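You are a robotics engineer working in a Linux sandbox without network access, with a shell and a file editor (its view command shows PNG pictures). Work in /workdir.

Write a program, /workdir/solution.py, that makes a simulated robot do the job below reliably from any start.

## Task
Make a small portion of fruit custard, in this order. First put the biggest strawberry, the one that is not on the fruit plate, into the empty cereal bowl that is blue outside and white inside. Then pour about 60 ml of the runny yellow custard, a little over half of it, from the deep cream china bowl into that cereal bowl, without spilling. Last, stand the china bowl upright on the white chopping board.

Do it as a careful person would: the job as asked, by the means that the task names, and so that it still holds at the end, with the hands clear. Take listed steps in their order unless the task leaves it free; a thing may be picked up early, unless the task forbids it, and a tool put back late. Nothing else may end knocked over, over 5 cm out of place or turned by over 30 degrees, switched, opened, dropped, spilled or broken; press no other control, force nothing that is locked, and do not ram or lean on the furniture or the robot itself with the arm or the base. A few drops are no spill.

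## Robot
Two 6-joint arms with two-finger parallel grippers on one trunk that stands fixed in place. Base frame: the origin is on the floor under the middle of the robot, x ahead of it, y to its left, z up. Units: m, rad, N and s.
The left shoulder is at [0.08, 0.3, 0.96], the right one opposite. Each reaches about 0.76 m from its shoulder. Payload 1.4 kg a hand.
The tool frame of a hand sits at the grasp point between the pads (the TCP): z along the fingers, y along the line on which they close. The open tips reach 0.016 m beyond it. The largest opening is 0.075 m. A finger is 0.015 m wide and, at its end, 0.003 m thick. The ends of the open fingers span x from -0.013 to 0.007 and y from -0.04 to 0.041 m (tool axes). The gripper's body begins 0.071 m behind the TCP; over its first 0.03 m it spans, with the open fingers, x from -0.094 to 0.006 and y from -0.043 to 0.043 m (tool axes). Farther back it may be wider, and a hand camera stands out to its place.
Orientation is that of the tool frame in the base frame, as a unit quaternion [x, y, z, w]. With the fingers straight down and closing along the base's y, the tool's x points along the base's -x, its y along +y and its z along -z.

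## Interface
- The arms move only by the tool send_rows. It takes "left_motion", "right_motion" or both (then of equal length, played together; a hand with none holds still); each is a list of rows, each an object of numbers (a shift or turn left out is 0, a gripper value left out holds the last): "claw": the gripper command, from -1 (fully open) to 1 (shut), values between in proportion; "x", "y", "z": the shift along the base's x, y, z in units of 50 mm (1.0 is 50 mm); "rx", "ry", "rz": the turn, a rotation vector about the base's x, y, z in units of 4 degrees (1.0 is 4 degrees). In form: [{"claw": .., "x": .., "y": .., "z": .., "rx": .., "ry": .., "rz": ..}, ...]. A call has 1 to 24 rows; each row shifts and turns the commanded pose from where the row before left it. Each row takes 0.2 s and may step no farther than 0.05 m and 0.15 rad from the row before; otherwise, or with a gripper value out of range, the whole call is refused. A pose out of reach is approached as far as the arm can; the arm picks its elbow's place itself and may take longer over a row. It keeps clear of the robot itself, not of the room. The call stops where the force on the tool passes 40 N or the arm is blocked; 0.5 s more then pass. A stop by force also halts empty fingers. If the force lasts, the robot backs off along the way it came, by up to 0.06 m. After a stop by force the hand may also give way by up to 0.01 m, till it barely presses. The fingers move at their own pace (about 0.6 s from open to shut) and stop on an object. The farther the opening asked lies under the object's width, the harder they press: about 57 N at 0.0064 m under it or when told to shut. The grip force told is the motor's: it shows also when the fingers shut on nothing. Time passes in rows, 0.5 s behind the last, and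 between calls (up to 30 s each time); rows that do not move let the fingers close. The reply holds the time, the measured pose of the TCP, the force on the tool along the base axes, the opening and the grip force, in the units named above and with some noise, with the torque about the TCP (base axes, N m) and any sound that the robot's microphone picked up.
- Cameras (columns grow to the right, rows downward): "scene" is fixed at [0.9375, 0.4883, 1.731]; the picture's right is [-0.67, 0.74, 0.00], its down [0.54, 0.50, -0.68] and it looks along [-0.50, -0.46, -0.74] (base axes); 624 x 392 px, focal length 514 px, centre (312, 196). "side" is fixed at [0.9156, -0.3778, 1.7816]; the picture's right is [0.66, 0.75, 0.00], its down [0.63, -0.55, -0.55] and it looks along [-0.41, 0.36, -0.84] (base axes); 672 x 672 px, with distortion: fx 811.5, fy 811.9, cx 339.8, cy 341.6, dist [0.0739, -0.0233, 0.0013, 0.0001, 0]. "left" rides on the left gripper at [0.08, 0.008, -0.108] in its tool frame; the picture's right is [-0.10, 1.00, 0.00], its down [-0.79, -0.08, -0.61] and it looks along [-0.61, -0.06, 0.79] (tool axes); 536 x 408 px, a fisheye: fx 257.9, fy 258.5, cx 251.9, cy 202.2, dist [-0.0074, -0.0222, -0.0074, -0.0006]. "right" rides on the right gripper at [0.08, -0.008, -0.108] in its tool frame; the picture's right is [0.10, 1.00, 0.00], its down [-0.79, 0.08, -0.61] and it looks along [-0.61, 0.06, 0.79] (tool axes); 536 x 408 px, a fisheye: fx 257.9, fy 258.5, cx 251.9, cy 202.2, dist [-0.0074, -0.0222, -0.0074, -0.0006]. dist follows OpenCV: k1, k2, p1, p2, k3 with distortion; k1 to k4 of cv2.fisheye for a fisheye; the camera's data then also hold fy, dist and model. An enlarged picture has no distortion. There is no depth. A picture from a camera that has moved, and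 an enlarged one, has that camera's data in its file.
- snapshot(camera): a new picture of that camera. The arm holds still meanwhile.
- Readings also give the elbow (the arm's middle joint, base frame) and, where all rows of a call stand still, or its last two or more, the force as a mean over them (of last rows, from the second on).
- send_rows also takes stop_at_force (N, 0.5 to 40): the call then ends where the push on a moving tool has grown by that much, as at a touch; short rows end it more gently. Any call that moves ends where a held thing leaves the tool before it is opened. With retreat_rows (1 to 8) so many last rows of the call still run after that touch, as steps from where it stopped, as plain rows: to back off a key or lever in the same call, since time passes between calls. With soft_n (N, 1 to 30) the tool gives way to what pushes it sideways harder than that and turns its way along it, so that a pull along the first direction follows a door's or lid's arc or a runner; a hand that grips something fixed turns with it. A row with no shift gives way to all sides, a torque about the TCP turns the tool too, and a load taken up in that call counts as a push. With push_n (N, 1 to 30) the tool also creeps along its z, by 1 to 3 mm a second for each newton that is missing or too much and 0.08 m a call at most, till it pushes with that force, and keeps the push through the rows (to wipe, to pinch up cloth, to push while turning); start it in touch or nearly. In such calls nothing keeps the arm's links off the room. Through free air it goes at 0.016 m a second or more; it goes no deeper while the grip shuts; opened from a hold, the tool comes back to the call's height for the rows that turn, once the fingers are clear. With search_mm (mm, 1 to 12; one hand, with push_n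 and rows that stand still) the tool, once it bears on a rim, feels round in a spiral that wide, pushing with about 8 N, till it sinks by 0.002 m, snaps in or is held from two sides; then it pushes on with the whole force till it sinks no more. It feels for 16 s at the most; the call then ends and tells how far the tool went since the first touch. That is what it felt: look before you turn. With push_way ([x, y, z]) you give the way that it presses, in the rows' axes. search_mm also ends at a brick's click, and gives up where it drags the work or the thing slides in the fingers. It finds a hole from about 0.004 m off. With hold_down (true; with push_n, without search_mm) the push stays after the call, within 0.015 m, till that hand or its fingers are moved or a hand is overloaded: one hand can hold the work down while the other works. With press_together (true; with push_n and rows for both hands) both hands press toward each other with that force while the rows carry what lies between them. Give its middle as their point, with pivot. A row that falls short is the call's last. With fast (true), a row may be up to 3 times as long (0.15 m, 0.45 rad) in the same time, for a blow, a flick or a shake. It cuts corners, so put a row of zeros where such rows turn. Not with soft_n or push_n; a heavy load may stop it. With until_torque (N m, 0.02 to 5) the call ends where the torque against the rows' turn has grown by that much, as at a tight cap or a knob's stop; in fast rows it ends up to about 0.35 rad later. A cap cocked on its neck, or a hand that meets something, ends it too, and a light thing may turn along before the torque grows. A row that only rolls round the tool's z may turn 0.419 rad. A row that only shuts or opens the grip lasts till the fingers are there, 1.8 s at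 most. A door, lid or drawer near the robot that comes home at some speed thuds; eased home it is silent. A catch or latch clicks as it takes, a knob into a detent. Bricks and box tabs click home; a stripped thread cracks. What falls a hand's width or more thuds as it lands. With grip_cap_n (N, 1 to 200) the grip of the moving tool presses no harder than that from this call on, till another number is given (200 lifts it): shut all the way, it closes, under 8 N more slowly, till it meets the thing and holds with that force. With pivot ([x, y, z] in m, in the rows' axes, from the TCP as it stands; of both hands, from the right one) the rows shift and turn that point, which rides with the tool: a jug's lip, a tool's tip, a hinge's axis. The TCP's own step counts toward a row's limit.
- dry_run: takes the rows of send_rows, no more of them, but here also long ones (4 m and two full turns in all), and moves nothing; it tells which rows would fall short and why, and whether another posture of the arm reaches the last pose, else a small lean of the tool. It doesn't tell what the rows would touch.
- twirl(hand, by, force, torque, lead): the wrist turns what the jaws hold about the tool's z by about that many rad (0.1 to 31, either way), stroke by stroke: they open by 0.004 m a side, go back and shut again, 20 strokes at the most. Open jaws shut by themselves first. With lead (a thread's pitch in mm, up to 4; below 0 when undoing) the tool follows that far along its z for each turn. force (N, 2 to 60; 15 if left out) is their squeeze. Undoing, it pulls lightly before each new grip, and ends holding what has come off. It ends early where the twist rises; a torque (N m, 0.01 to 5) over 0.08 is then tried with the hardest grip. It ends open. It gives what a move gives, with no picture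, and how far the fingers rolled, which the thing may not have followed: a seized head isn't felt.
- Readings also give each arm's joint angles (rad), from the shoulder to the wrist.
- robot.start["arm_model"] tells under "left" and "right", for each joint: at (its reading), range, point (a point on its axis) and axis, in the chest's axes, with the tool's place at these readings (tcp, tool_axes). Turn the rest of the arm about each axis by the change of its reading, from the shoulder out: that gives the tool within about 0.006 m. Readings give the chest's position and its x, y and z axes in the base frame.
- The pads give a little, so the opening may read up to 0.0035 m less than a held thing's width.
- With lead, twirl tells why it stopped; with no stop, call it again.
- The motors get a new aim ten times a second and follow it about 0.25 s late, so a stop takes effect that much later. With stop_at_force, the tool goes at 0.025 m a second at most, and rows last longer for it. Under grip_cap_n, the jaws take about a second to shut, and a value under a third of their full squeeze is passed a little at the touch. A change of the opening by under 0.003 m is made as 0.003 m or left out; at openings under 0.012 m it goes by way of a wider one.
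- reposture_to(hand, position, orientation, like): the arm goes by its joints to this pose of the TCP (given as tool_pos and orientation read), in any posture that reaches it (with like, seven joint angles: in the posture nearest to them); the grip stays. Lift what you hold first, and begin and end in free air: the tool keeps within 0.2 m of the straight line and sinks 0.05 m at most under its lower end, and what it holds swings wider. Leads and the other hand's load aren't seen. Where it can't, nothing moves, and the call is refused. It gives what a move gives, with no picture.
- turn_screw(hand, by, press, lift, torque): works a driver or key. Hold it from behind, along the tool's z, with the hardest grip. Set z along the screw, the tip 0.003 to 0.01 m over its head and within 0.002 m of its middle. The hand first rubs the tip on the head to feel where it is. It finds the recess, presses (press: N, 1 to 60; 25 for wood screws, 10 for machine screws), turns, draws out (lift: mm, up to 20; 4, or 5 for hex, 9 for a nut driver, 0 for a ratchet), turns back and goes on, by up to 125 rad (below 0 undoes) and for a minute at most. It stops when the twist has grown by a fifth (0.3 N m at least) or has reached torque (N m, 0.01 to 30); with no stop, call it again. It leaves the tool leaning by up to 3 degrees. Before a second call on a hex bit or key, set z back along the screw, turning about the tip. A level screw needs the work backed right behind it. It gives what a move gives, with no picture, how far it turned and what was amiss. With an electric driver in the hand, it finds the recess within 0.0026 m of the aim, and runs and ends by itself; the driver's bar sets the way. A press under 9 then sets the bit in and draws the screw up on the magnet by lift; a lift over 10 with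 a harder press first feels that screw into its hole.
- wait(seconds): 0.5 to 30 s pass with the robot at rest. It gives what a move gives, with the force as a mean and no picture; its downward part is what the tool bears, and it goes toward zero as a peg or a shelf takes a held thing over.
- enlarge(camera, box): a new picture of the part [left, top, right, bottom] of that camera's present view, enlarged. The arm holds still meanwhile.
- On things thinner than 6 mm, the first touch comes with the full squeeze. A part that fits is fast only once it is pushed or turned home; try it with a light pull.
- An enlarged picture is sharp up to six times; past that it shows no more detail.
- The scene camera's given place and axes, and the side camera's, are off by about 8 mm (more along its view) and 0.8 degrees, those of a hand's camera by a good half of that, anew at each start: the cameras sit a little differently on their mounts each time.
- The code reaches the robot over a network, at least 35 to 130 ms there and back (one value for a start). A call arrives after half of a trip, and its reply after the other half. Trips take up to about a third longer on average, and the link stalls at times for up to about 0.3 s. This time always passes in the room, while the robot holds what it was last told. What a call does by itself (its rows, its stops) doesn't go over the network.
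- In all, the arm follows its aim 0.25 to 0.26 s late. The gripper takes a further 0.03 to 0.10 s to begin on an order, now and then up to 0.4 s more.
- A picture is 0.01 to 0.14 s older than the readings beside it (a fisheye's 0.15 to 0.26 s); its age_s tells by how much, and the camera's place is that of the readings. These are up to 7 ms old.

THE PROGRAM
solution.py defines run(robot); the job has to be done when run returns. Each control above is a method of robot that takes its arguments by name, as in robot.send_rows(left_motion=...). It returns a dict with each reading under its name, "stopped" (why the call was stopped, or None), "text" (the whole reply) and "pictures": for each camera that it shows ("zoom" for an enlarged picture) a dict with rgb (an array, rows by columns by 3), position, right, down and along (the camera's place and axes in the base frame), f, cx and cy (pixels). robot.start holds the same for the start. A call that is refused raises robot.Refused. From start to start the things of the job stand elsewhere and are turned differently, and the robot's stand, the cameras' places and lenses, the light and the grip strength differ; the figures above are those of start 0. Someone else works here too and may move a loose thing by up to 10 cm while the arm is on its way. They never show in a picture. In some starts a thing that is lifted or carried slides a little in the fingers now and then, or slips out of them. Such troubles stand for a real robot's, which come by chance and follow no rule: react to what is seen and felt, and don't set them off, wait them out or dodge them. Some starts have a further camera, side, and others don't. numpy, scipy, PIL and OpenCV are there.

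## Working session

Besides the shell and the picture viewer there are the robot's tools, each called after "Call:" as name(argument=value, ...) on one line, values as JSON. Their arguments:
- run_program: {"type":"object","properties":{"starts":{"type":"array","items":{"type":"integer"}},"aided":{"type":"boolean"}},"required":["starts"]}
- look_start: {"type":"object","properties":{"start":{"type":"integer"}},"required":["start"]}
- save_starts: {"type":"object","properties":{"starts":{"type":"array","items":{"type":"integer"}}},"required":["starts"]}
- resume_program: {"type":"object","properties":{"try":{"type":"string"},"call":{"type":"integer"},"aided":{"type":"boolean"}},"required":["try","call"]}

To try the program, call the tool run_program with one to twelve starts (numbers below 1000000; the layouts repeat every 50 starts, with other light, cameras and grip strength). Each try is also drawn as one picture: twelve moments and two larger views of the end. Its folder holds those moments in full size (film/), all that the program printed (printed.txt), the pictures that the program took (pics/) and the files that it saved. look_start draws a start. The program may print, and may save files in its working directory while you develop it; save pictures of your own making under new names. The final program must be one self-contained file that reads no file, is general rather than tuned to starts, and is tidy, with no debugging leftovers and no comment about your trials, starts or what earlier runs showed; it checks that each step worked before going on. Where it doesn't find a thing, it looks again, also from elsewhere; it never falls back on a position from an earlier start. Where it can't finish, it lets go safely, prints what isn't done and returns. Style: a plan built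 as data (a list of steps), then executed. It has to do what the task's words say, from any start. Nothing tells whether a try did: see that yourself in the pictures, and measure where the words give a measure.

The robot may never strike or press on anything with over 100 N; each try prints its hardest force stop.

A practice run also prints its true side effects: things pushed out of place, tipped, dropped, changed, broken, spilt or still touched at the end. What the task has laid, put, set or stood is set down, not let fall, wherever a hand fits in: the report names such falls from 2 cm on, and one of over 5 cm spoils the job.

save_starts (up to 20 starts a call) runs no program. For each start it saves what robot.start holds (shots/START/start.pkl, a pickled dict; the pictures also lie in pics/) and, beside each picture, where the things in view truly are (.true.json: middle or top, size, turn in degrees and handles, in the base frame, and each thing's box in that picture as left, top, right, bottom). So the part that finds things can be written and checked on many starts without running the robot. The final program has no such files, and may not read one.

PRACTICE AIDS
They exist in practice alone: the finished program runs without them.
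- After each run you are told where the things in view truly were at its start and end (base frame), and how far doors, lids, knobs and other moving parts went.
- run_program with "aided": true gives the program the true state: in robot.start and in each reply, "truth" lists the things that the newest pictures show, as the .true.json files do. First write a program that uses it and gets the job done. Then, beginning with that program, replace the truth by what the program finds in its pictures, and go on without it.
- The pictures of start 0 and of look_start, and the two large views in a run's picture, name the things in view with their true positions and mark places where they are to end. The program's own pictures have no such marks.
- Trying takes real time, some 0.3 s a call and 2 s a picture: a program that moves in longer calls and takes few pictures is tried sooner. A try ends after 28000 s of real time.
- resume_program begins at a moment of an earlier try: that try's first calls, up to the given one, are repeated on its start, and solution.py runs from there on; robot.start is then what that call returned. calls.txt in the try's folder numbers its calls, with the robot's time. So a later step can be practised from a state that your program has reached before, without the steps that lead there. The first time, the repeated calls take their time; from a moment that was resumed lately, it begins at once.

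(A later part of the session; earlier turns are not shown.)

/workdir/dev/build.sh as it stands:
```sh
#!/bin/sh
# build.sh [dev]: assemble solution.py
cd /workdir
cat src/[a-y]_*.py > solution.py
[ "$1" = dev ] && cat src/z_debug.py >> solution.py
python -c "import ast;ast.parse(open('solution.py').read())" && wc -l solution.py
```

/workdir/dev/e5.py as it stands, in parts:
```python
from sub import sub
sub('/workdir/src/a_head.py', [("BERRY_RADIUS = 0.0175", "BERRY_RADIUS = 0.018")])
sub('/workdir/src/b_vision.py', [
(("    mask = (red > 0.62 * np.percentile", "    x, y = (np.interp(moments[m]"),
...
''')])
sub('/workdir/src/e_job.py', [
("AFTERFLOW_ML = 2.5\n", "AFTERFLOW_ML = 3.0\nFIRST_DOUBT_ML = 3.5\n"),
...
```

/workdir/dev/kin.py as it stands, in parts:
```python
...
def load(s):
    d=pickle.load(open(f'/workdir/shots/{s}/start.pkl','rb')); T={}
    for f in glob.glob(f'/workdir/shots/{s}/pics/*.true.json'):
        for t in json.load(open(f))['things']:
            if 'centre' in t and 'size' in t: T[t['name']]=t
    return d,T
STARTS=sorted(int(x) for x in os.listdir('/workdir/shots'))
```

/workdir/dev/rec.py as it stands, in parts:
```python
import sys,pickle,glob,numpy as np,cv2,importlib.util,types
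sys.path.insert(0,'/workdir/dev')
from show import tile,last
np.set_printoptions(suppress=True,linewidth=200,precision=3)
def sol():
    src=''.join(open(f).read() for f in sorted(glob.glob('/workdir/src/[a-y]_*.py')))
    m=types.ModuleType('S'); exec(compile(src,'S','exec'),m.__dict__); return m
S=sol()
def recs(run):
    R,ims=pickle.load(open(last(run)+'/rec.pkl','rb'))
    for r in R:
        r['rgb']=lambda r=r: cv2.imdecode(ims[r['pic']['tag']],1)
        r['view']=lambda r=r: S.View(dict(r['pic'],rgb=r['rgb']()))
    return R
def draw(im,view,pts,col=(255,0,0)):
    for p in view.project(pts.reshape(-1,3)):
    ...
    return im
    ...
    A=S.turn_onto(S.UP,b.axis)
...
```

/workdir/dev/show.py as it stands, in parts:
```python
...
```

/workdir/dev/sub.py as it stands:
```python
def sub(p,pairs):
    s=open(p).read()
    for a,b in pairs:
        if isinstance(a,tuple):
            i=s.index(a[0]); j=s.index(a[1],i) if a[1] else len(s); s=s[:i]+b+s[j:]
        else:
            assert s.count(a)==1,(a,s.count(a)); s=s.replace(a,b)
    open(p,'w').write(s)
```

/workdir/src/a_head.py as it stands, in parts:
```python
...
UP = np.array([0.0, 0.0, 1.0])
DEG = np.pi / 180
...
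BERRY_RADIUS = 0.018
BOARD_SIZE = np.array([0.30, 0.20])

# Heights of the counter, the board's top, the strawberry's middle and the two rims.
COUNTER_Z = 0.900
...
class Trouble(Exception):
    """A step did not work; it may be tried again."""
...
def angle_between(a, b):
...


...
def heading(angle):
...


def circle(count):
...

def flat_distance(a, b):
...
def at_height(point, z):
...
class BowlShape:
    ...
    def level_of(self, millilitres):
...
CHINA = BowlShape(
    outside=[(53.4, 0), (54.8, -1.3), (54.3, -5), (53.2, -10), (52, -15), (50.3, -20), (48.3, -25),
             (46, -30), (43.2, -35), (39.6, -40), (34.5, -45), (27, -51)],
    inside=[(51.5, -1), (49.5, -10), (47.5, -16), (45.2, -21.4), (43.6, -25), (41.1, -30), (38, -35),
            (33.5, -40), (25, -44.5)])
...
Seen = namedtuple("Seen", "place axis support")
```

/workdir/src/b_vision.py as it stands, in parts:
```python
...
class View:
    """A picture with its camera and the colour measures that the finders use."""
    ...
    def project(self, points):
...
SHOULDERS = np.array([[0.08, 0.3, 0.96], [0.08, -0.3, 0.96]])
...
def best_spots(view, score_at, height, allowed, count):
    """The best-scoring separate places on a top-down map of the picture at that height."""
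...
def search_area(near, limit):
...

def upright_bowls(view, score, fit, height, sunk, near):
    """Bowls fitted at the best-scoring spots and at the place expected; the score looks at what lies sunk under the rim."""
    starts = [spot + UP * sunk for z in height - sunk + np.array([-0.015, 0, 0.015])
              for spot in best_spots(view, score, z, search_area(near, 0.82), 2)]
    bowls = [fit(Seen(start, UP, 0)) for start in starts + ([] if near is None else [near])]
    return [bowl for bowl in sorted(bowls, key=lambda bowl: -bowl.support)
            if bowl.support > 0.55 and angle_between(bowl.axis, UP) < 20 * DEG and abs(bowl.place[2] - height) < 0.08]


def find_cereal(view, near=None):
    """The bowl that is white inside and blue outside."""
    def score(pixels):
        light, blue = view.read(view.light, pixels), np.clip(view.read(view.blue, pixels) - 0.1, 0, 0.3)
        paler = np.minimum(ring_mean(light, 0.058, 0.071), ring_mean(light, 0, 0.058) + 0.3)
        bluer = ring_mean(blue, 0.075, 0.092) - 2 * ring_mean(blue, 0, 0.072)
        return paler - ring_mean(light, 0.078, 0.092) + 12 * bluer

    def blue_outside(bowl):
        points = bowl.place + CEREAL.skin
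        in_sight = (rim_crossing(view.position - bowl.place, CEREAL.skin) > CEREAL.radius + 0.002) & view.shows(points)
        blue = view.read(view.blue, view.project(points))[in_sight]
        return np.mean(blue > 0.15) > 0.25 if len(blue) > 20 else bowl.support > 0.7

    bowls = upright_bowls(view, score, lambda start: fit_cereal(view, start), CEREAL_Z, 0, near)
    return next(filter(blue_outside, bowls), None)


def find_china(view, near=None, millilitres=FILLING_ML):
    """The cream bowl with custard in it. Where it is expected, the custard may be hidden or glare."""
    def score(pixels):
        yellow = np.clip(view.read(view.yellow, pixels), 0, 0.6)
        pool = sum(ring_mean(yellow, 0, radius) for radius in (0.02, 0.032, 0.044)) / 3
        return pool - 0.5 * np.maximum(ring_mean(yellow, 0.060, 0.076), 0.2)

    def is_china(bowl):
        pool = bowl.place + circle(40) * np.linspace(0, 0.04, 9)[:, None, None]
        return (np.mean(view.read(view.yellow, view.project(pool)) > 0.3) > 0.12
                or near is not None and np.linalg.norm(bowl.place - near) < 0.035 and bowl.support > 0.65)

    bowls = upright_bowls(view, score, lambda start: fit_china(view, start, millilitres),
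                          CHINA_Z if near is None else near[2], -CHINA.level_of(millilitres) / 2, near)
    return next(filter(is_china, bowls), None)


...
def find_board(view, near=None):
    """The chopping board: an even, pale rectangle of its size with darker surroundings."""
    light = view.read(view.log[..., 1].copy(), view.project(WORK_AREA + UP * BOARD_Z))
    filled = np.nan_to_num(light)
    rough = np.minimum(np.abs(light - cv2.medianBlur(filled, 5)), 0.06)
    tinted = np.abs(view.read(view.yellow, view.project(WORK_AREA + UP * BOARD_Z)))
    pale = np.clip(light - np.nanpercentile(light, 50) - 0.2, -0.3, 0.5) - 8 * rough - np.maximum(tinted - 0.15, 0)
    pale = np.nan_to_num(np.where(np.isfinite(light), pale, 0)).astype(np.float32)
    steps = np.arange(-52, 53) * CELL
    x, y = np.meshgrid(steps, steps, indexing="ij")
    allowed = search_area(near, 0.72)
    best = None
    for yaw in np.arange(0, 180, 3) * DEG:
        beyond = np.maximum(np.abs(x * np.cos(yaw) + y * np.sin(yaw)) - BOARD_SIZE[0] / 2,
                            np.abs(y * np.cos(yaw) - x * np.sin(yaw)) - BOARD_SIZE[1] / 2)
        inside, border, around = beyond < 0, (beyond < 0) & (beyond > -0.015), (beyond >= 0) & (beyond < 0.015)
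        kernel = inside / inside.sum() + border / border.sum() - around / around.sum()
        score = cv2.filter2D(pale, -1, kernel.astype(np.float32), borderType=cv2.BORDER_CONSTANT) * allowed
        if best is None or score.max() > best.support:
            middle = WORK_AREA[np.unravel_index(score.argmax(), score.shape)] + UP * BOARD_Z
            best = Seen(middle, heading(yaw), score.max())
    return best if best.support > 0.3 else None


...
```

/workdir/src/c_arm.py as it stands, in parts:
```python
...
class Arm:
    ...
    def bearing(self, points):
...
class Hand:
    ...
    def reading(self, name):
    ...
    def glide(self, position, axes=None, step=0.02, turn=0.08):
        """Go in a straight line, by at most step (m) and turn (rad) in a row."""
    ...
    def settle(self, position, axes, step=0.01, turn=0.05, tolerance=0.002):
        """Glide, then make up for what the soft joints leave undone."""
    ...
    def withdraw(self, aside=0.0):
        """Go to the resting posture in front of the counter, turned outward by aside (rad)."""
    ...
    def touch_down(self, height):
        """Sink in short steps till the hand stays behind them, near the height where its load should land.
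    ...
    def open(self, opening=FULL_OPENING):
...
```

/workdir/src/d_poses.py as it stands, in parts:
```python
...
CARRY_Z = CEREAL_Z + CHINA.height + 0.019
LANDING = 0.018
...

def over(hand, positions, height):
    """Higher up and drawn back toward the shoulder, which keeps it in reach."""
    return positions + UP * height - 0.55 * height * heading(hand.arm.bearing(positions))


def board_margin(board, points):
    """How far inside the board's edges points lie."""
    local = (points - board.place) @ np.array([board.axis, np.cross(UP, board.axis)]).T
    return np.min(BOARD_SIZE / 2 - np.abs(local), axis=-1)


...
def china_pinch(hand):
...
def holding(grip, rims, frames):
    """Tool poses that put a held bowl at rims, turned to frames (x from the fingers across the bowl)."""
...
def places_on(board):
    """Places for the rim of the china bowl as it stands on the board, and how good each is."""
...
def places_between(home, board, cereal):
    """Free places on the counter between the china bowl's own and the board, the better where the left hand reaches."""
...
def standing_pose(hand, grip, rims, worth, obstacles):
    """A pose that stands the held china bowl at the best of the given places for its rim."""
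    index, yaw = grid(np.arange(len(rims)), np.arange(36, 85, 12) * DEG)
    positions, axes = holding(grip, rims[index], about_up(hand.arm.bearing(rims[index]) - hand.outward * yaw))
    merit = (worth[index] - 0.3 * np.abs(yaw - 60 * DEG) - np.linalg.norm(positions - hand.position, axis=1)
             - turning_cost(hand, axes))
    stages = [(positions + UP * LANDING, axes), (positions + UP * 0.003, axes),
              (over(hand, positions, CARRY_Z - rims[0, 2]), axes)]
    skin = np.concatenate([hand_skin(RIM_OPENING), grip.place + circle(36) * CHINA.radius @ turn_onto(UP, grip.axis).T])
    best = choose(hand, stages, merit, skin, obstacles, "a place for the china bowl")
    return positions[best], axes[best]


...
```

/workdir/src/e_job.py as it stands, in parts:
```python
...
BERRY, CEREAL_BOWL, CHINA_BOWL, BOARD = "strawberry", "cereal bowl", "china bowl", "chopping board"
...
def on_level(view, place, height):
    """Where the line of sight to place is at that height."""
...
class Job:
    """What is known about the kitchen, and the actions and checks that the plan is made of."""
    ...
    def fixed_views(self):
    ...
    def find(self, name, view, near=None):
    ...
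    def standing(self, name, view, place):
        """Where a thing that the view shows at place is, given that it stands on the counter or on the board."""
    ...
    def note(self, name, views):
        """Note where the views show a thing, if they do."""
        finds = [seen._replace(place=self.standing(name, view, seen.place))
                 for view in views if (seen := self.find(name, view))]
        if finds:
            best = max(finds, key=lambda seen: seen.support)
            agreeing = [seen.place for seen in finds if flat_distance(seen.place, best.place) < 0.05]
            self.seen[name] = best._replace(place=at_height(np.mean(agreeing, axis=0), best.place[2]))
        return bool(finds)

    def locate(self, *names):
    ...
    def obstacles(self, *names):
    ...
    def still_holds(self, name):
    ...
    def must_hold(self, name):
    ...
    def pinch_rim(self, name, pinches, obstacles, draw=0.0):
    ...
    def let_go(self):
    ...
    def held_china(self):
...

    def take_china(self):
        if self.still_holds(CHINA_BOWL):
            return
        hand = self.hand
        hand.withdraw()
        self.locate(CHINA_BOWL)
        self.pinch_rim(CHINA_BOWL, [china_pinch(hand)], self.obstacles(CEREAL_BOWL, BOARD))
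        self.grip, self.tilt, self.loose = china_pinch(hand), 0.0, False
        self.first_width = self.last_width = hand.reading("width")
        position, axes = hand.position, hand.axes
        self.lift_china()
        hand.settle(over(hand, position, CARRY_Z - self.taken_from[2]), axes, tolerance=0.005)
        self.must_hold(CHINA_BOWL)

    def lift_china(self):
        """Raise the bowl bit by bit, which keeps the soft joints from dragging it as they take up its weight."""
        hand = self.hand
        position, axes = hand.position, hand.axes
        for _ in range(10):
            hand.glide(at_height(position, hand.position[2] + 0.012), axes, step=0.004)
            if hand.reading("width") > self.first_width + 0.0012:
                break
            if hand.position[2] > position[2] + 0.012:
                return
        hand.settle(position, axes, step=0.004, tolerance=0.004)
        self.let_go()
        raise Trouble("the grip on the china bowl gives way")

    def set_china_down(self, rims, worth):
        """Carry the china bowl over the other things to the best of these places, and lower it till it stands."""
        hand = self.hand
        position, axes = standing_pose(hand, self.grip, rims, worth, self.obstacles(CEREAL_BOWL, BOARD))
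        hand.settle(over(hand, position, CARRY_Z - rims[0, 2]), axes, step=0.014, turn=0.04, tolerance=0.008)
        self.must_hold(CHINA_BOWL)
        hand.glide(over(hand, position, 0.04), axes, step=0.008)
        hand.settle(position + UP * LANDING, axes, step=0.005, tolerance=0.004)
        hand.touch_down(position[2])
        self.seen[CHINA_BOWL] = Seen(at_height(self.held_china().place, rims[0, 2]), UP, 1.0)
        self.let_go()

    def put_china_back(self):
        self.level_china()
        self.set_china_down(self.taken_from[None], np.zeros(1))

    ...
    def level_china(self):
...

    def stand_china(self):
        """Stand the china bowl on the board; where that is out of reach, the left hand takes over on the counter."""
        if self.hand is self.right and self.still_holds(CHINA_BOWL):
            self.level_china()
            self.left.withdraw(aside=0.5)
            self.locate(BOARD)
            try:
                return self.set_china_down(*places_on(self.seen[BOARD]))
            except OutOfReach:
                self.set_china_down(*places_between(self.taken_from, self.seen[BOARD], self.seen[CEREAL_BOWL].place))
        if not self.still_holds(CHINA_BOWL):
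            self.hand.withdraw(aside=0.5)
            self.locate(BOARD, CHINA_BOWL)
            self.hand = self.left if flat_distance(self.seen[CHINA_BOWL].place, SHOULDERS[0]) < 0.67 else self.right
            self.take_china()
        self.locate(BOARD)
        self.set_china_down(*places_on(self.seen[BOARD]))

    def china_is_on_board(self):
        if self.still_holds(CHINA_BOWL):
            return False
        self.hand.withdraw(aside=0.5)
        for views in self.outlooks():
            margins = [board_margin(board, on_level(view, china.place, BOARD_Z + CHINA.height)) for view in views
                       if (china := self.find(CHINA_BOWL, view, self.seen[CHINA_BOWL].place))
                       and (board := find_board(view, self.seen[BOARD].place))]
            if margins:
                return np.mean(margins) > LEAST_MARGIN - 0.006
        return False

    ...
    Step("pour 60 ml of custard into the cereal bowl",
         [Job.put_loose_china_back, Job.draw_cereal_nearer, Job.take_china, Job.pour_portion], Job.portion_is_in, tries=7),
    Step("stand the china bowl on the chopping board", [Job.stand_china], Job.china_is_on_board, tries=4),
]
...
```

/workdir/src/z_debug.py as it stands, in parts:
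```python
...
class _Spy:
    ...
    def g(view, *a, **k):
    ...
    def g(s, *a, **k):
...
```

```bash
cd /workdir/dev; sed -n 30,60p kin.py; cat > t33.py <<'EOF'
from rec import *
from kin import load,STARTS
from multiprocessing import Pool
K={'berry':('big strawberry',S.find_berry,S.BERRY_Z,0.03),'cereal':('cereal bowl',S.find_cereal,S.CEREAL_Z,0.085),'china':('deep china bowl',S.find_china,S.CHINA_Z,0.065),'board':('chopping board',S.find_board,S.BOARD_Z,0.19)}
def one(s):
    d,T=load(s); out=[]
    for cam in ('scene','side'):
        if cam not in d['pictures']: continue
        for k in sys.argv[1:] or K:
            n,f,z,rad=K[k]
            if n not in T: continue
            for hide in (0,1):
                pic=dict(d['pictures'][cam]); v=S.View(pic)
                if hide:
                    c=np.array(T[n]['centre']); pts=np.concatenate([S.at_height(c,h)+S.circle(20)*(rad+0.02) for h in (0.9,z+0.01)])
                    im=pic['rgb'].copy(); cv2.fillConvexPoly(im,cv2.convexHull(v.project(pts).astype(np.int32)),(45,42,40)); pic['rgb']=im; v=S.View(pic)
                o=f(v)
                if o is None: out.append((s,cam,k,hide,None)); continue
                p=S.on_level(v,o.place,z)
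                out.append((s,cam,k,hide,dict(e=S.flat_distance(p,T[n]['centre']),sup=o.support,dz=o.place[2]-z,tilt=S.angle_between(o.axis,S.UP)/S.DEG,p=p,sh=min(S.flat_distance(p,q) for q in S.SHOULDERS))))
    return out
R=sum(Pool(2).map(one,STARTS),[])
for k in sys.argv[1:] or K:
    A=[r for r in R if r[2]==k]; good=[r[4] for r in A if not r[3] and r[4] and r[4]['e']<0.05]
    print('==',k,'good',len(good),'missed',[(r[0],r[1]) for r in A if not r[3] and not r[4]])
    for key in ('e','sup','dz','tilt','sh'): print('  ',key,np.percentile([g[key] for g in good],[0,2,10,50,90,98,100]))
    bad=[r for r in A if r[4] and (r[3] or r[4]['e']>=0.05)]
    print('  false',len(bad))
    for r in sorted(bad,key=lambda r:-r[4]['sup'])[:14]: print('    ',r[0],r[1],'hidden' if r[3] else 'SHOWN',{a:np.round(b,3).tolist() for a,b in r[4].items()})
    if bad:
        for key in ('sup','dz','tilt','sh'): print('   false',key,np.percentile([r[4][key] for r in bad],[0,10,50,90,100]))
EOF
time python t33.py
```

```text
        return q,np.linalg.norm(e)
def load(s):
    d=pickle.load(open(f'/workdir/shots/{s}/start.pkl','rb')); T={}
    for f in glob.glob(f'/workdir/shots/{s}/pics/*.true.json'):
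        for t in json.load(open(f))['things']:
            if 'centre' in t and 'size' in t: T[t['name']]=t
    return d,T
STARTS=sorted(int(x) for x in os.listdir('/workdir/shots'))
== berry good 158 missed []
   e [0.003 0.003 0.004 0.011 0.019 0.028 0.033]
   sup [1. 1. 1. 1. 1. 1. 1.]
   dz [-0.003 -0.002 -0.001  0.001  0.002  0.003  0.004]
   tilt [0. 0. 0. 0. 0. 0. 0.]
   sh [0.361 0.367 0.386 0.445 0.527 0.561 0.573]
  false 0
== cereal good 158 missed []
   e [0.001 0.002 0.004 0.011 0.02  0.028 0.049]
   sup [0.708 0.783 0.958 1.    1.    1.    1.   ]
   dz [-0.015 -0.012 -0.006  0.004  0.015  0.026  0.033]
   tilt [0.067 0.148 0.506 1.308 2.121 2.495 3.575]
   sh [0.489 0.5   0.537 0.582 0.672 0.709 0.719]
  false 0
== china good 155 missed [(24, 'side')]
   e [0.001 0.002 0.004 0.011 0.023 0.032 0.039]
   sup [0.758 0.808 0.899 0.987 1.    1.    1.   ]
   dz [-0.011 -0.006  0.001  0.011  0.024  0.033  0.049]
   tilt [0.125 0.161 0.312 0.904 1.978 2.704 3.225]
   sh [0.341 0.356 0.376 0.458 0.504 0.55  0.565]
  false 50
     1988 scene SHOWN {'e': 0.054, 'sup': 0.941, 'dz': 0.042, 'tilt': 0.129, 'p': [0.516, -0.361, 0.951], 'sh': 0.44}
     38 side hidden {'e': 0.417, 'sup': 0.867, 'dz': -0.038, 'tilt': 1.756, 'p': [0.841, -0.064, 0.951], 'sh': 0.797}
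     17 scene hidden {'e': 0.39, 'sup': 0.833, 'dz': -0.03, 'tilt': 6.254, 'p': [0.843, -0.055, 0.951], 'sh': 0.801}
     35 scene hidden {'e': 0.434, 'sup': 0.803, 'dz': -0.038, 'tilt': 15.183, 'p': [0.841, -0.061, 0.951], 'sh': 0.798}
     1784 scene hidden {'e': 0.371, 'sup': 0.783, 'dz': -0.052, 'tilt': 0.847, 'p': [0.843, -0.111, 0.951], 'sh': 0.786}
     1681 side hidden {'e': 0.435, 'sup': 0.743, 'dz': -0.03, 'tilt': 3.734, 'p': [0.8, -0.059, 0.951], 'sh': 0.759}
     22 scene hidden {'e': 0.414, 'sup': 0.733, 'dz': -0.005, 'tilt': 1.31, 'p': [0.847, -0.046, 0.951], 'sh': 0.807}
     23 side hidden {'e': 0.427, 'sup': 0.733, 'dz': -0.026, 'tilt': 7.942, 'p': [0.837, -0.068, 0.951], 'sh': 0.792}
     25 scene hidden {'e': 0.442, 'sup': 0.717, 'dz': -0.013, 'tilt': 7.069, 'p': [0.824, 0.008, 0.951], 'sh': 0.8}
     1988 side hidden {'e': 0.419, 'sup': 0.717, 'dz': -0.025, 'tilt': 9.479, 'p': [0.839, -0.059, 0.951], 'sh': 0.796}
     304 side hidden {'e': 0.411, 'sup': 0.708, 'dz': -0.024, 'tilt': 8.915, 'p': [0.841, -0.11, 0.951], 'sh': 0.784}
     916 scene hidden {'e': 0.441, 'sup': 0.7, 'dz': -0.025, 'tilt': 3.341, 'p': [0.847, -0.079, 0.951], 'sh': 0.798}
     763 side hidden {'e': 0.352, 'sup': 0.696, 'dz': -0.031, 'tilt': 3.652, 'p': [0.875, -0.106, 0.951], 'sh': 0.818}
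     5 scene hidden {'e': 0.414, 'sup': 0.692, 'dz': -0.008, 'tilt': 4.877, 'p': [0.842, -0.063, 0.951], 'sh': 0.798}
   false sup [0.55  0.559 0.636 0.747 0.941]
   false dz [-0.078 -0.071 -0.03   0.028  0.052]
   false tilt [ 0.129  1.303  5.938 10.08  16.907]
   false sh [0.44  0.722 0.788 0.81  0.828]
== board good 158 missed []
   e [0.001 0.002 0.005 0.011 0.021 0.029 0.045]
   sup [0.546 0.678 0.815 1.035 1.216 1.287 1.369]
   dz [0. 0. 0. 0. 0. 0. 0.]
   tilt [90. 90. 90. 90. 90. 90. 90.]
   sh [0.353 0.374 0.409 0.449 0.512 0.541 0.564]
  false 113
     916 side hidden {'e': 0.37, 'sup': 0.6869999766349792, 'dz': 0.0, 'tilt': 90.0, 'p': [0.3, -0.044, 0.912], 'sh': 0.338}
     26 scene hidden {'e': 0.919, 'sup': 0.6460000276565552, 'dz': 0.0, 'tilt': 90.0, 'p': [0.32, -0.584, 0.912], 'sh': 0.372}
     12 scene hidden {'e': 0.374, 'sup': 0.6240000128746033, 'dz': 0.0, 'tilt': 90.0, 'p': [0.32, -0.076, 0.912], 'sh': 0.328}
     508 side hidden {'e': 0.832, 'sup': 0.6230000257492065, 'dz': 0.0, 'tilt': 90.0, 'p': [0.292, -0.584, 0.912], 'sh': 0.354}
     1886 scene hidden {'e': 0.34, 'sup': 0.6060000061988831, 'dz': 0.0, 'tilt': 90.0, 'p': [0.332, -0.096, 0.912], 'sh': 0.324}
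     6 side hidden {'e': 0.5, 'sup': 0.5860000252723694, 'dz': 0.0, 'tilt': 90.0, 'p': [0.352, -0.108, 0.912], 'sh': 0.333}
     7 side hidden {'e': 0.794, 'sup': 0.574999988079071, 'dz': 0.0, 'tilt': 90.0, 'p': [0.304, -0.552, 0.912], 'sh': 0.337}
     253 scene hidden {'e': 0.318, 'sup': 0.5740000009536743, 'dz': 0.0, 'tilt': 90.0, 'p': [0.764, 0.448, 0.912], 'sh': 0.7}
     1681 scene hidden {'e': 0.313, 'sup': 0.5690000057220459, 'dz': 0.0, 'tilt': 90.0, 'p': [0.664, 0.444, 0.912], 'sh': 0.601}
     1171 scene hidden {'e': 0.316, 'sup': 0.5460000038146973, 'dz': 0.0, 'tilt': 90.0, 'p': [0.704, 0.472, 0.912], 'sh': 0.647}
     2039 side hidden {'e': 0.836, 'sup': 0.5440000295639038, 'dz': 0.0, 'tilt': 90.0, 'p': [0.296, -0.552, 0.912], 'sh': 0.332}
     1937 side hidden {'e': 0.924, 'sup': 0.5389999747276306, 'dz': 0.0, 'tilt': 90.0, 'p': [0.308, -0.552, 0.912], 'sh': 0.34}
     5 scene hidden {'e': 0.316, 'sup': 0.5389999747276306, 'dz': 0.0, 'tilt': 90.0, 'p': [0.756, 0.44, 0.912], 'sh': 0.69}
     16 scene hidden {'e': 0.32, 'sup': 0.5339999794960022, 'dz': 0.0, 'tilt': 90.0, 'p': [0.76, 0.452, 0.912], 'sh': 0.697}
   false sup [0.302 0.322 0.398 0.539 0.687]
   false dz [0. 0. 0. 0. 0.]
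   false tilt [90. 90. 90. 90. 90.]
   false sh [0.121 0.313 0.388 0.701 0.72 ]
real	2m30.551s
user	4m51.686s
sys	0m1.234s
```

```bash
cd /workdir/runs; python - <<'EOF'
import re,glob,numpy as np
for f in ('find_board','find_china','find_cereal','find_berry'):
    n=0;bad=[];none=[]
    for d in sorted(glob.glob('01[5-7]*')+glob.glob('02[12]*')):
        for l in open(d+'/log.txt'):
            if f+' ' in l and ('_scene' in l or '_side' in l):
                n+=1
                m=re.search(r'(\d+_\w+) \[.*sup ([\d.]+) err \[(.*)\]',l)
                if not m: none.append(d[4:]+':'+l.split()[2]); continue
                e=np.array(m[3].split(),float)
                if np.hypot(*e[:2])>32 and np.hypot(*e[:2])<2000: bad.append((d[4:],m[1],m[2],e.tolist()))
    print(f,n,'none',len(none),none[:30]); [print('    ',b) for b in bad[:14]]
EOF
```

```text
find_board 191 none 50 ['start1:108_scene', 'start1:109_side', 'start2:151_scene', 'start2:152_side', 'start5:119_scene', 'start5:120_side', 'start7:137_scene', 'start7:138_side', 'start10:161_scene', 'start10:162_side', 'start11:141_scene', 'start11:142_side', 'start12:131_scene', 'start12:132_side', 'start13:135_scene', 'start13:136_side', 'start14:135_scene', 'start14:136_side', 'start8:129_scene', 'start8:130_side', 'start9:243_scene', 'start9:244_side', 'start15:124_scene', 'start15:125_side', 'start16:100_scene', 'start16:101_side', 'start17:129_scene', 'start17:130_side', 'start19:135_scene', 'start19:136_side']
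     ('start20', '170_scene', '0.36', [84.0, -84.0, 0.0])
find_china 278 none 32 ['start12:040_scene', 'start6:363_scene', 'start8:147_scene', 'start21:038_side', 'start224:002_side', 'start224:036_scene', 'start224:044_scene', 'start224:060_scene', 'start325:199_scene', 'start325:205_scene', 'start325:210_scene', 'start325:215_scene', 'start325:220_scene', 'start325:221_side', 'start325:225_scene', 'start325:226_side', 'start325:234_scene', 'start325:235_side', 'start325:238_scene', 'start325:244_scene', 'start325:245_side', 'start325:249_scene', 'start325:250_side', 'start325:258_scene', 'start325:264_scene', 'start325:265_side', 'start325:269_scene', 'start325:274_scene', 'start325:275_side', 'start325:279_scene']
     ('start5', '135_scene', '0.71', [-8.4, 54.0, -62.4])
     ('start6', '328_scene', '0.59', [342.2, -116.7, -36.4])
     ('start9', '086_scene', '0.80', [-0.9, 39.8, 27.1])
     ('start9', '101_scene', '0.68', [0.7, 35.5, 21.6])
     ('start9', '264_side', '0.67', [354.8, -263.4, -39.1])
     ('start9', '267_side', '0.67', [354.9, -263.3, -39.2])
     ('start9', '309_side', '0.76', [13.4, 44.5, -41.7])
     ('start20', '001_scene', '0.91', [-35.8, 41.7, 30.7])
     ('start20', '043_scene', '0.96', [-23.0, 39.4, 28.0])
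     ('start224', '037_side', '0.65', [358.6, 209.8, -32.1])
     ('start224', '040_scene', '0.62', [400.7, 153.1, -76.6])
     ('start224', '041_side', '0.67', [359.7, 210.2, -33.5])
     ('start224', '045_side', '0.63', [358.2, 209.6, -31.7])
     ('start224', '048_scene', '0.56', [422.1, 619.2, -0.1])
find_cereal 128 none 0 []
     ('start20', '001_scene', '1.00', [-31.0, 27.4, 21.5])
     ('start20', '034_scene', '1.00', [-30.7, 27.1, 21.0])
find_berry 80 none 0 []
     ('start528', '001_scene', '1.00', [29.2, -13.9, 0.9])
```

```bash
cd /workdir/runs; grep -h find_board 021_start15/log.txt 021_start20/log.txt 021_start16/log.txt| cut -c1-150; grep -h "find_board" 01[5-7]*/log.txt 02[12]*/log.txt | grep -c None;  grep -h "find_board" 01[5-7]*/log.txt 02[12]*/log.txt | awk '{for(i=1;i<=NF;i++) if($i=="sup") print $(i+1)}' | sort -n | head -20 | tr '\n' ' '
```

```text
   0.0      find_board 001_scene [584.0 304.0 912.0] tilt 90.0 sup 0.95 err [4.0 13.0 0.0] truetilt 0
   0.0      find_board 002_side [580.0 276.0 912.0] tilt 90.0 sup 1.09 err [0.0 -15.0 0.0] truetilt 0
 163.7      find_board 124_scene [568.0 296.0 912.0] tilt 90.0 sup 0.98
 163.7      find_board 125_side [576.0 292.0 912.0] tilt 90.0 sup 1.11
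 189.9      find_board 140_scene [568.0 296.0 912.0] tilt 90.0 sup 0.76 err [-12.0 5.0 0.0] truetilt 0
 189.9      find_board 141_side [576.0 288.0 912.0] tilt 90.0 sup 0.74 err [-4.0 -3.0 0.0] truetilt 0
   0.0      find_board 001_scene [544.0 288.0 912.0] tilt 90.0 sup 0.85 err [-12.0 12.0 0.0] truetilt 0
   0.0      find_board 002_side [552.0 280.0 912.0] tilt 90.0 sup 1.24 err [-4.0 4.0 0.0] truetilt 0
 185.2      find_board 154_scene [556.0 288.0 912.0] tilt 90.0 sup 0.52
 185.2      find_board 155_side [556.0 288.0 912.0] tilt 90.0 sup 1.25
 212.1      find_board 170_scene [640.0 192.0 912.0] tilt 90.0 sup 0.36 err [84.0 -84.0 0.0] truetilt 0
 212.1      find_board 171_side [560.0 288.0 912.0] tilt 90.0 sup 0.99 err [4.0 12.0 0.0] truetilt 0
   0.0      find_board 001_scene [500.0 284.0 912.0] tilt 90.0 sup 0.94 err [3.0 15.0 0.0] truetilt 0
   0.0      find_board 002_side [488.0 264.0 912.0] tilt 90.0 sup 0.86 err [-9.0 -5.0 0.0] truetilt 0
 127.7      find_board 100_scene [632.0 352.0 912.0] tilt 90.0 sup 0.53
 127.7      find_board 101_side [504.0 264.0 912.0] tilt 90.0 sup 1.03
 151.8      find_board 115_scene [500.0 272.0 912.0] tilt 90.0 sup 0.61 err [3.0 3.0 0.0] truetilt 0
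 151.8      find_board 116_side [504.0 264.0 912.0] tilt 90.0 sup 0.73 err [7.0 -5.0 0.0] truetilt 0
0
0.36 0.38 0.40 0.40 0.41 0.46 0.46 0.49 0.50 0.52 0.53 0.53 0.54 0.55 0.56 0.58 0.60 0.61 0.61 0.65 
```

```bash
cd /workdir/runs; awk '$1>150' 022_start831/log.txt | grep -E "hold|gauge|aim|find_china|level_by|custard_in|WIDTH" | cut -c1-175 | awk '!/hold/ || ++n%3==0' | head -70
```

```text
 158.1   level_by (calls 118-117) left lean [-0.6  0.4 -1.2] shift [7.5 -4.6 -12.7]
 158.1      find_china 119_left [593.0 11.9 1031.7] tilt 2.9 sup 0.76 err [0.0 -7.1 -2.3] truetilt 2
 160.4   level_by (calls 122-121) left lean [-0.4  0.5 -1.1] shift [11.6 4.0 -13.1]
 160.4      find_china 123_left [605.7 26.0 1037.1] tilt 1.7 sup 0.78 err [6.7 0.0 -3.9] truetilt 1
 160.4   aim (calls 112-123) grip [6.7 49.0 4.6] [-0.74   0.341 -0.579] target [574.7 70.6 968.0] yaw 63 lip 45 lean [-1.  -1.9  0.7] TRUE cereal bowl [558.0 76.0 934.0] tilt 
 163.6      find_china 125_left [603.6 26.6 1037.2] tilt 1.7 sup 0.78 err [4.6 0.6 -3.8] truetilt 1
 163.6      custard_in 125_left 115.60900068044138
 166.2      find_china 127_left [603.4 26.9 1037.5] tilt 1.6 sup 0.77 err [4.4 0.9 -3.5] truetilt 1
 166.2      custard_in 127_left 115.2369862470043
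 166.2   gauge (calls 124-127) CUSTARD 115.4 POURED 0.0
 179.1    WIDTH call 135 send_rows 0.007 -> 0.0067 [0.6177, -0.0033, 1.0533]
 186.0   level_by (calls 141-140) left lean [-0.6  0.4 -1.3] shift [9.6 4.4 -12.8]
 188.8   level_by (calls 145-144) left lean [-0.6  0.3 -1.2] shift [9.6 4.4 -12.7]
 188.8      find_china 146_left [595.1 22.1 1037.1] tilt 0.9 sup 0.76 err [5.1 1.1 -3.9] truetilt 3
 188.8   aim (calls 140-146) grip [7.4 48.7 5.2] [-0.745  0.328 -0.581] target [571.5 70.1 968.0] yaw 57 lip 45 lean [-1.  -1.9  0.7] TRUE cereal bowl [558.0 76.0 934.0] tilt 
 192.1      find_china 148_left [595.9 21.5 1037.4] tilt 0.9 sup 0.75 err [5.9 0.5 -4.6] truetilt 3
 192.1      custard_in 148_left 85.50534172113693
 194.6      find_china 150_left [595.9 21.6 1037.6] tilt 0.9 sup 0.74 err [5.9 0.6 -4.4] truetilt 3
 194.6      custard_in 150_left 85.56245017828476
 194.6   gauge (calls 147-150) CUSTARD 85.5 POURED 29.9
 211.2    hold read 36.3 want 35.5 w 0.0067  TRUE china [604.0 32.0 1029.0] tilt 34
 218.2   level_by (calls 167-166) left lean [-0.7  0.2 -1.2] shift [10.5 3.8 -12.4]
 220.7   level_by (calls 171-170) left lean [-0.7  0.3 -1.2] shift [10.5 3.8 -12.6]
 220.7      find_china 172_left [595.6 24.7 1039.5] tilt 0.3 sup 0.76 err [5.6 0.7 -4.5] truetilt 2
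 220.7   aim (calls 166-172) grip [6.4 49.1 4.4] [-0.743  0.328 -0.584] target [572.1 70.2 968.0] yaw 57 lip 45 lean [-1.  -1.9  0.7] TRUE cereal bowl [558.0 76.0 934.0] tilt 
 223.9      find_china 174_left [597.3 22.1 1039.7] tilt 0.3 sup 0.78 err [7.3 -1.9 -4.3] truetilt 2
 223.9      custard_in 174_left 76.43844219424601
 226.5      find_china 176_left [597.5 21.9 1039.8] tilt 0.3 sup 0.74 err [7.5 -2.1 -4.2] truetilt 2
 226.5      custard_in 176_left 76.61607416353047
 226.5   gauge (calls 173-176) CUSTARD 76.5 POURED 38.9
 233.0    WIDTH call 180 send_rows 0.0067 -> 0.0064 [0.6141, -0.012, 1.0297]
 238.3   level_by (calls 185-184) left lean [-0.7  0.3 -1.2] shift [12.1 1.4 -12.6]
 240.0    WIDTH call 186 send_rows 0.0064 -> 0.0061 [0.5997, -0.03, 1.0185]
 240.9    WIDTH call 187 send_rows 0.0061 -> 0.0058 [0.5999, -0.0302, 1.0199]
 242.5   level_by (calls 191-190) left lean [-0.6  0.4 -1.2] shift [12.1 1.4 -12.9]
 242.5      find_china 192_left [602.0 20.6 1037.0] tilt 7.6 sup 0.73 err [4.0 -2.4 -5.0] truetilt 6
 246.3   level_by (calls 196-195) left lean [-0.7  0.3 -1.1] shift [8.8 -0.1 -12.6]
 246.3      find_china 197_left [590.6 12.6 1041.1] tilt 1.2 sup 0.74 err [2.6 -2.4 -3.9] truetilt 2
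 246.3   aim (calls 184-197) grip [8.1 48.5 5.5] [-0.655  0.322 -0.683] target [569.9 64.9 968.0] yaw 51 lip 45 lean [-1.  -1.9  0.7] TRUE cereal bowl [558.0 76.0 934.0] tilt 
 249.7      find_china 199_left [590.4 12.0 1041.0] tilt 1.2 sup 0.74 err [2.4 -3.0 -4.0] truetilt 2
 249.7      custard_in 199_left 75.81995973706582
 252.3      find_china 201_left [590.6 11.9 1040.8] tilt 1.1 sup 0.73 err [2.6 -3.1 -4.2] truetilt 2
 252.3      custard_in 201_left 75.79044835589322
 252.3   gauge (calls 198-201) CUSTARD 75.8 POURED 39.6
 268.7    hold read 36.1 want 35.5 w 0.0058  TRUE china [604.0 25.0 1024.0] tilt 34
 275.9   level_by (calls 218-217) left lean [-0.8  0.1 -1.2] shift [8.5 -0.6 -12.1]
 279.6   level_by (calls 223-222) left lean [-0.8  0.1 -1.2] shift [8.5 -0.6 -12.2]
 279.6      find_china 224_left [589.9 12.6 1039.5] tilt 0.3 sup 0.76 err [2.9 -2.4 -4.5] truetilt 2
 279.6   aim (calls 217-224) grip [8.6 48.2 6.0] [-0.658  0.324 -0.679] target [568.9 65.3 968.0] yaw 51 lip 45 lean [-1.  -1.9  0.7] TRUE cereal bowl [558.0 76.0 934.0] tilt 
 282.9      find_china 226_left [589.8 12.3 1039.7] tilt 0.2 sup 0.77 err [2.8 -2.7 -4.3] truetilt 2
 282.9      custard_in 226_left 72.6277254165097
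 285.5      find_china 228_left [589.6 12.5 1040.1] tilt 0.4 sup 0.78 err [2.6 -2.5 -3.9] truetilt 2
 285.5      custard_in 228_left 72.21857421381397
 285.5   gauge (calls 225-228) CUSTARD 72.4 POURED 43.0
 305.5    hold read 41.0 want 40.1 w 0.0058  TRUE china [600.0 26.0 1028.0] tilt 39
 313.4   level_by (calls 248-247) left lean [-0.8  0.2 -1.2] shift [8.5 -1.0 -12.4]
 316.8   level_by (calls 253-252) left lean [-0.8  0.1 -1.2] shift [8.5 -1.0 -12.1]
 316.8      find_china 254_left [588.9 12.1 1039.5] tilt 0.4 sup 0.80 err [1.9 -2.9 -3.5] truetilt 1
 316.8   aim (calls 247-254) grip [8.4 48.3 5.9] [-0.661  0.323 -0.677] target [568.9 64.5 968.0] yaw 51 lip 45 lean [-1.  -1.9  0.7] TRUE cereal bowl [558.0 76.0 934.0] tilt 
 320.0      find_china 256_left [589.5 11.7 1039.7] tilt 0.3 sup 0.77 err [2.5 -3.3 -3.3] truetilt 1
 320.0      custard_in 256_left 53.23477866398474
 322.6      find_china 258_left [589.4 11.6 1039.8] tilt 0.3 sup 0.80 err [2.4 -3.4 -3.2] truetilt 1
 322.6      custard_in 258_left 53.16535590395115
 322.6   gauge (calls 255-258) CUSTARD 53.2 POURED 62.2
 322.6   level_by (calls 260-259) left lean [-0.9  0.1 -1.2] shift [9.1 -1.4 -12.0]
 322.6      custard_in 260_left 79.114767564287
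 348.9    WIDTH call 277 send_rows 0.0058 -> 0.0357 [0.4592, 0.1362, 0.9601]
 357.9      find_china 282_scene [444.3 187.3 960.7] tilt 1.5 sup 0.69 err [-0.7 2.3 -2.3] truetilt 0
 357.9      find_china 283_side [446.6 186.9 966.9] tilt 0.6 sup 0.99 err [1.6 1.9 3.9] truetilt 0
```

```bash
cd /workdir/runs; for d in 022*; do grep -E "hold|gauge" $d/log.txt | awk -v d=$d '/hold/{h=$4" want "$6" true "$NF} /gauge/{print d, h, "-> left", $6; h=""}' | grep want; done
```

```text
022_start123 39.7 want 38.6 true 40 -> left 45.4
022_start325 38.4 want 37.4 true 38 -> left 56.3
022_start427 38.2 want 37.2 true 37 -> left 57.7
022_start427 40.0 want 39.7 true 39 -> left 51.5
022_start528 39.5 want 38.8 true 41 -> left 43.9
022_start629 37.8 want 36.8 true 36 -> left 65.8
022_start629 41.9 want 41.3 true 40 -> left 51.4
022_start730 39.4 want 38.4 true 41 -> left 43.3
022_start831 36.3 want 35.5 true 34 -> left 76.5
022_start831 36.1 want 35.5 true 34 -> left 72.4
022_start831 41.0 want 40.1 true 39 -> left 53.2
```

```bash
cd /workdir/dev; cat > e6.py <<'EOF'
from sub import sub
sub('/workdir/src/b_vision.py', [
(("def upright_bowls(", "def find_cereal("),
'''def upright_bowls(view, score, fit, height, sunk, near, limit):
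    """Bowls fitted where one is expected and at the best spots for a score that looks that far sunk under the rim."""
    starts = [spot + UP * sunk for z in height - sunk + np.array([-0.015, 0, 0.015])
              for spot in best_spots(view, score, z, search_area(near, limit), 2)]
    bowls = [fit(Seen(start, UP, 0)) for start in starts + ([] if near is None else [near])]
    return [bowl for bowl in sorted(bowls, key=lambda bowl: -bowl.support)
            if bowl.support > 0.55 and angle_between(bowl.axis, UP) < 20 * DEG and abs(bowl.place[2] - height) < 0.08
            and flat_distance(SHOULDERS, bowl.place).min() < limit]


'''),
("CEREAL_Z, 0, near)", "CEREAL_Z, 0, near, limit=0.84)"),
("-CHINA.level_of(millilitres) / 2, near)", "-CHINA.level_of(millilitres) / 2, near, limit=0.70)"),
("    return best if best.support > 0.3 else None", "    as_expected = near is not None and flat_distance(best.place, near) < BOARD_DOUBT\n    return best if best.support > (0.3 if as_expected else 0.55) else None"),
])
sub('/workdir/src/a_head.py', [("BOARD_SIZE = np.array([0.30, 0.20])\n", "BOARD_SIZE = np.array([0.30, 0.20])\nBOARD_DOUBT = 0.04\n")])
sub('/workdir/src/d_poses.py', [
(("def over(hand", "def board_margin("),
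'''def over(hand, positions, height, back=0.55):
    """Higher up, and drawn back toward the shoulder by that share of the height."""
    return positions + UP * height - back * height * heading(hand.arm.bearing(positions))


def aloft(hand, positions, height):
    """Higher up with a load: drawn back only where the reach needs it, else away from the counter's edge."""
    back = np.interp(flat_distance(positions, hand.arm.pivots[0]), [0.48, 0.56], [-0.12, 0.55])
    return over(hand, positions, height, back[..., None])


'''),
("              (over(hand, positions, CARRY_Z - rims[0, 2]), axes)]", "              (aloft(hand, positions, CARRY_Z - rims[0, 2]), axes)]"),
])
sub('/workdir/src/e_job.py', [
('''        finds = [seen._replace(place=self.standing(name, view, seen.place))
                 for view in views if (seen := self.find(name, view))]
''', '''        near = self.seen[BOARD].place if name == BOARD and BOARD in self.seen else None
        finds = [seen._replace(place=self.standing(name, view, seen.place))
                 for view in views if (seen := self.find(name, view, near))]
'''),
(("    def take_china(self):", "    def put_china_back("),
'''    def take_china(self):
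        hand = self.hand
        if not self.still_holds(CHINA_BOWL):
            hand.withdraw()
            self.locate(CHINA_BOWL)
            self.pinch_rim(CHINA_BOWL, [china_pinch(hand)], self.obstacles(CEREAL_BOWL, BOARD))
            self.grip, self.tilt, self.loose = china_pinch(hand), 0.0, False
            self.first_width = self.last_width = hand.reading("width")
            self.lift_china()
        self.raise_china()

    def lift_china(self):
        """Lift the bowl off bit by bit, which keeps the soft joints from dragging it as they take up its weight."""
        hand = self.hand
        position, axes = hand.position, hand.axes
        for _ in range(10):
            hand.glide(at_height(position, hand.position[2] + 0.012), axes, step=0.004)
            self.must_hold(CHINA_BOWL)
            if abs(hand.reading("width") - self.first_width) > 0.0012:
                break
            if hand.position[2] > position[2] + 0.012:
                return
        hand.touch_down(position[2])
        self.let_go()
        raise Trouble("the grip on the china bowl gives way")

    def raise_china(self):
        """Bring the held bowl up to the height at which it passes over the other things."""
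        hand, missing = self.hand, CARRY_Z - self.held_china().place[2]
        if missing > 0.012:
            position, axes = holding(self.grip, self.held_china().place, np.eye(3))[0], hand.axes
            hand.settle(aloft(hand, hand.position, missing), axes, tolerance=0.005)
        self.must_hold(CHINA_BOWL)

    def carry_china(self, rims, worth):
        """Carry the china bowl to above the best of these places; gives the pose in which it stands there."""
        hand = self.hand
        position, axes = standing_pose(hand, self.grip, rims, worth, self.obstacles(CEREAL_BOWL, BOARD))
        self.raise_china()
        hand.settle(aloft(hand, position, CARRY_Z - rims[0, 2]), axes, step=0.014, turn=0.04, tolerance=0.008)
        self.must_hold(CHINA_BOWL)
        return position, axes

    def set_china_down(self, position, axes):
        hand, rim_height = self.hand, (position + axes @ self.grip.place)[2]
        hand.glide(aloft(hand, position, 0.04), axes, step=0.008)
        hand.settle(position + UP * LANDING, axes, step=0.005, tolerance=0.004)
        hand.touch_down(position[2])
        self.seen[CHINA_BOWL] = Seen(at_height(self.held_china().place, rim_height), UP, 1.0)
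        self.let_go()

'''),
("        self.set_china_down(self.taken_from[None], np.zeros(1))", "        self.set_china_down(*self.carry_china(self.taken_from[None], np.zeros(1)))"),
(("    def stand_china(self):", "    def china_is_on_board("),
'''    def carry_china_to_board(self):
        """Carry the china bowl to above the board, and make sure that the board is still under it."""
        self.locate(BOARD)
        for _ in range(3):
            board = self.seen[BOARD]
            pose = self.carry_china(*places_on(board))
            self.note(BOARD, self.fixed_views())
            if flat_distance(self.seen[BOARD].place, board.place) < BOARD_DOUBT:
                self.seen[BOARD] = board
                return pose
        raise Trouble("the chopping board does not stay where it is seen")

    def stand_china(self):
        """Stand the china bowl on the board; where that is out of reach, the left hand takes over on the counter."""
        if self.hand is self.right and self.still_holds(CHINA_BOWL):
            self.level_china()
            self.left.withdraw(aside=0.5)
            try:
                return self.set_china_down(*self.carry_china_to_board())
            except OutOfReach:
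                places = places_between(self.taken_from, self.seen[BOARD], self.seen[CEREAL_BOWL].place)
                self.set_china_down(*self.carry_china(*places))
        if not self.still_holds(CHINA_BOWL):
            self.hand.withdraw(aside=0.5)
            self.locate(BOARD, CHINA_BOWL)
            self.hand = self.left if flat_distance(self.seen[CHINA_BOWL].place, SHOULDERS[0]) < 0.67 else self.right
            self.take_china()
        self.set_china_down(*self.carry_china_to_board())

'''),
('''         [Job.put_loose_china_back, Job.draw_cereal_nearer, Job.take_china, Job.pour_portion], Job.portion_is_in, tries=7),''',
 '''         [Job.put_loose_china_back, Job.draw_cereal_nearer, Job.take_china, Job.pour_portion],
         Job.portion_is_in, tries=10),'''),
("Job.china_is_on_board, tries=4)", "Job.china_is_on_board, tries=6)"),
('''            position, axes = holding(self.grip, self.held_china().place, np.eye(3))[0], hand.axes
            hand.settle(aloft(hand, hand.position, missing), axes, tolerance=0.005)
''', '''            hand.settle(aloft(hand, hand.position, missing), hand.axes, tolerance=0.005)
'''),
])
EOF
python e6.py; sh build.sh dev; cat t12.py; python t33.py china 2>&1 | cut -c1-170
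```

```text
1563 solution.py
from rec import *
from kin import load,STARTS
from multiprocessing import Pool
class R:
    def __init__(s,d): s.start=d
def one(s):
    d,T=load(s); h=S.Hand(R(d),'right',dict(d)); l=S.Hand(R(d),'left',dict(d)); P=lambda n,z: S.at_height(T[n]['centre'],z)
    berry,cer,chi=P('big strawberry',S.BERRY_Z),P('cereal bowl',S.CEREAL_Z),P('deep china bowl',S.CHINA_Z)
    board=S.Seen(P('chopping board',S.BOARD_Z),S.heading(T['chopping board']['yaw']*S.DEG),1); sh=S.SHOULDERS; B=S.bowl_obstacle
    o='%2d cereal R%.3f board R%.2f |'%(s,S.flat_distance(cer,sh[1]),S.flat_distance(board.place,sh[1]))
    g=S.china_pinch(h); R_=S.flat_distance(cer,sh[1]); dr=''
    if R_>S.EASY_REACH:
        try:
            p,A=S.rim_grip_pose(h,cer,S.cereal_pinches(h),[B(S.BERRY_LUMP,berry),B(S.CHINA,chi)],S.MOST_DRAW); dr='DRAW '
            cer=cer-min(R_-S.EASY_REACH+0.02,S.MOST_DRAW)*S.heading(h.arm.bearing(cer))
        except S.Trouble: dr='NODRAW '
    o+=dr; bowls=[B(S.CEREAL,cer),B(S.CHINA,chi)]; cb=[bowls[0],S.board_obstacle(board)]
    def tr(f):
        try: return f()
        except S.Trouble: return 'NONE'
    def rel():
        p,A=S.berry_release_pose(h,cer,bowls); return 'fall %2.0f'%(1000*((p+A[:,2]*S.BERRY_AHEAD)[2]-cer[2]-S.CEREAL.floor-S.BERRY_RADIUS))
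    def pour():
        p=S.pour_plan(h,g,cer); return 'lipoff %2.0f'%(1000*S.flat_distance(p.target,cer))
    def stand(h=h):
        g=S.china_pinch(h); p,A=S.standing_pose(h,g,*S.places_on(board),cb); return 'margin %2.0f'%(1000*S.board_margin(board,p+A@g.place))
    def relay():
        p,A=S.standing_pose(h,g,*S.places_between(chi,board,cer),cb); c=p+A@g.place
        return 'relay %s '%(c[:2]*1000).round()+tr(lambda:S.rim_grip_pose(l,c,[S.china_pinch(l)],cb) and 'ok')
    return o+' '.join([tr(lambda:S.berry_grip_pose(h,berry,bowls) and ''),tr(rel),tr(lambda:S.rim_grip_pose(h,chi,[g],cb) and ''),tr(pour),tr(stand),tr(relay),tr(lambda:stand(l)),tr(lambda:S.standing_pose(h,g,chi[None],np.zeros(1),cb) and ''),str(np.abs(h.arm.poses(h.rest[None])[0][0]-h.position-[-.03,0,.145]).max().round(3))])
if __name__=='__main__':
    for o in Pool(2).map(one,[int(a) for a in sys.argv[1:]] or STARTS): print(o)
== china good 155 missed [(24, 'side'), (224, 'side')]
   e [0.001 0.002 0.004 0.011 0.023 0.032 0.039]
   sup [0.758 0.808 0.899 0.987 1.    1.    1.   ]
   dz [-0.011 -0.006  0.001  0.011  0.024  0.033  0.049]
   tilt [0.125 0.161 0.312 0.904 1.978 2.704 3.225]
   sh [0.341 0.356 0.376 0.458 0.504 0.55  0.565]
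  false 4
     1988 scene SHOWN {'e': 0.054, 'sup': 0.941, 'dz': 0.042, 'tilt': 0.129, 'p': [0.516, -0.361, 0.951], 'sh': 0.44}
     20 scene hidden {'e': 0.368, 'sup': 0.62, 'dz': 0.047, 'tilt': 6.861, 'p': [0.662, -0.638, 0.951], 'sh': 0.673}
     1733 scene hidden {'e': 0.415, 'sup': 0.608, 'dz': 0.052, 'tilt': 6.261, 'p': [0.64, -0.652, 0.951], 'sh': 0.662}
     1069 scene hidden {'e': 0.377, 'sup': 0.579, 'dz': 0.043, 'tilt': 7.486, 'p': [0.667, -0.722, 0.951], 'sh': 0.723}
   false sup [0.579 0.588 0.614 0.845 0.941]
   false dz [0.042 0.042 0.045 0.05  0.052]
   false tilt [0.129 1.968 6.561 7.298 7.486]
   false sh [0.44  0.507 0.667 0.708 0.723]
```

```bash
cd /workdir/dev; python - <<'EOF'
from sub import sub
sub('/workdir/src/b_vision.py', [
(("    return [bowl for bowl in sorted(bowls, key", "def find_cereal("),
'''    return [bowl for bowl in sorted(bowls, key=lambda bowl: -bowl.support)
            if bowl.support > 0.55 and angle_between(bowl.axis, UP) < 20 * DEG and abs(bowl.place[2] - height) < 0.08
            and (near is not None or bowl.support > 0.66 and flat_distance(SHOULDERS, bowl.place).min() < limit)]


''')])
EOF
sh build.sh dev; python t12.py $(seq 0 31) $(seq 33 39) | grep -n "NONE\|NODRAW"
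```

```text
1563 solution.py
```

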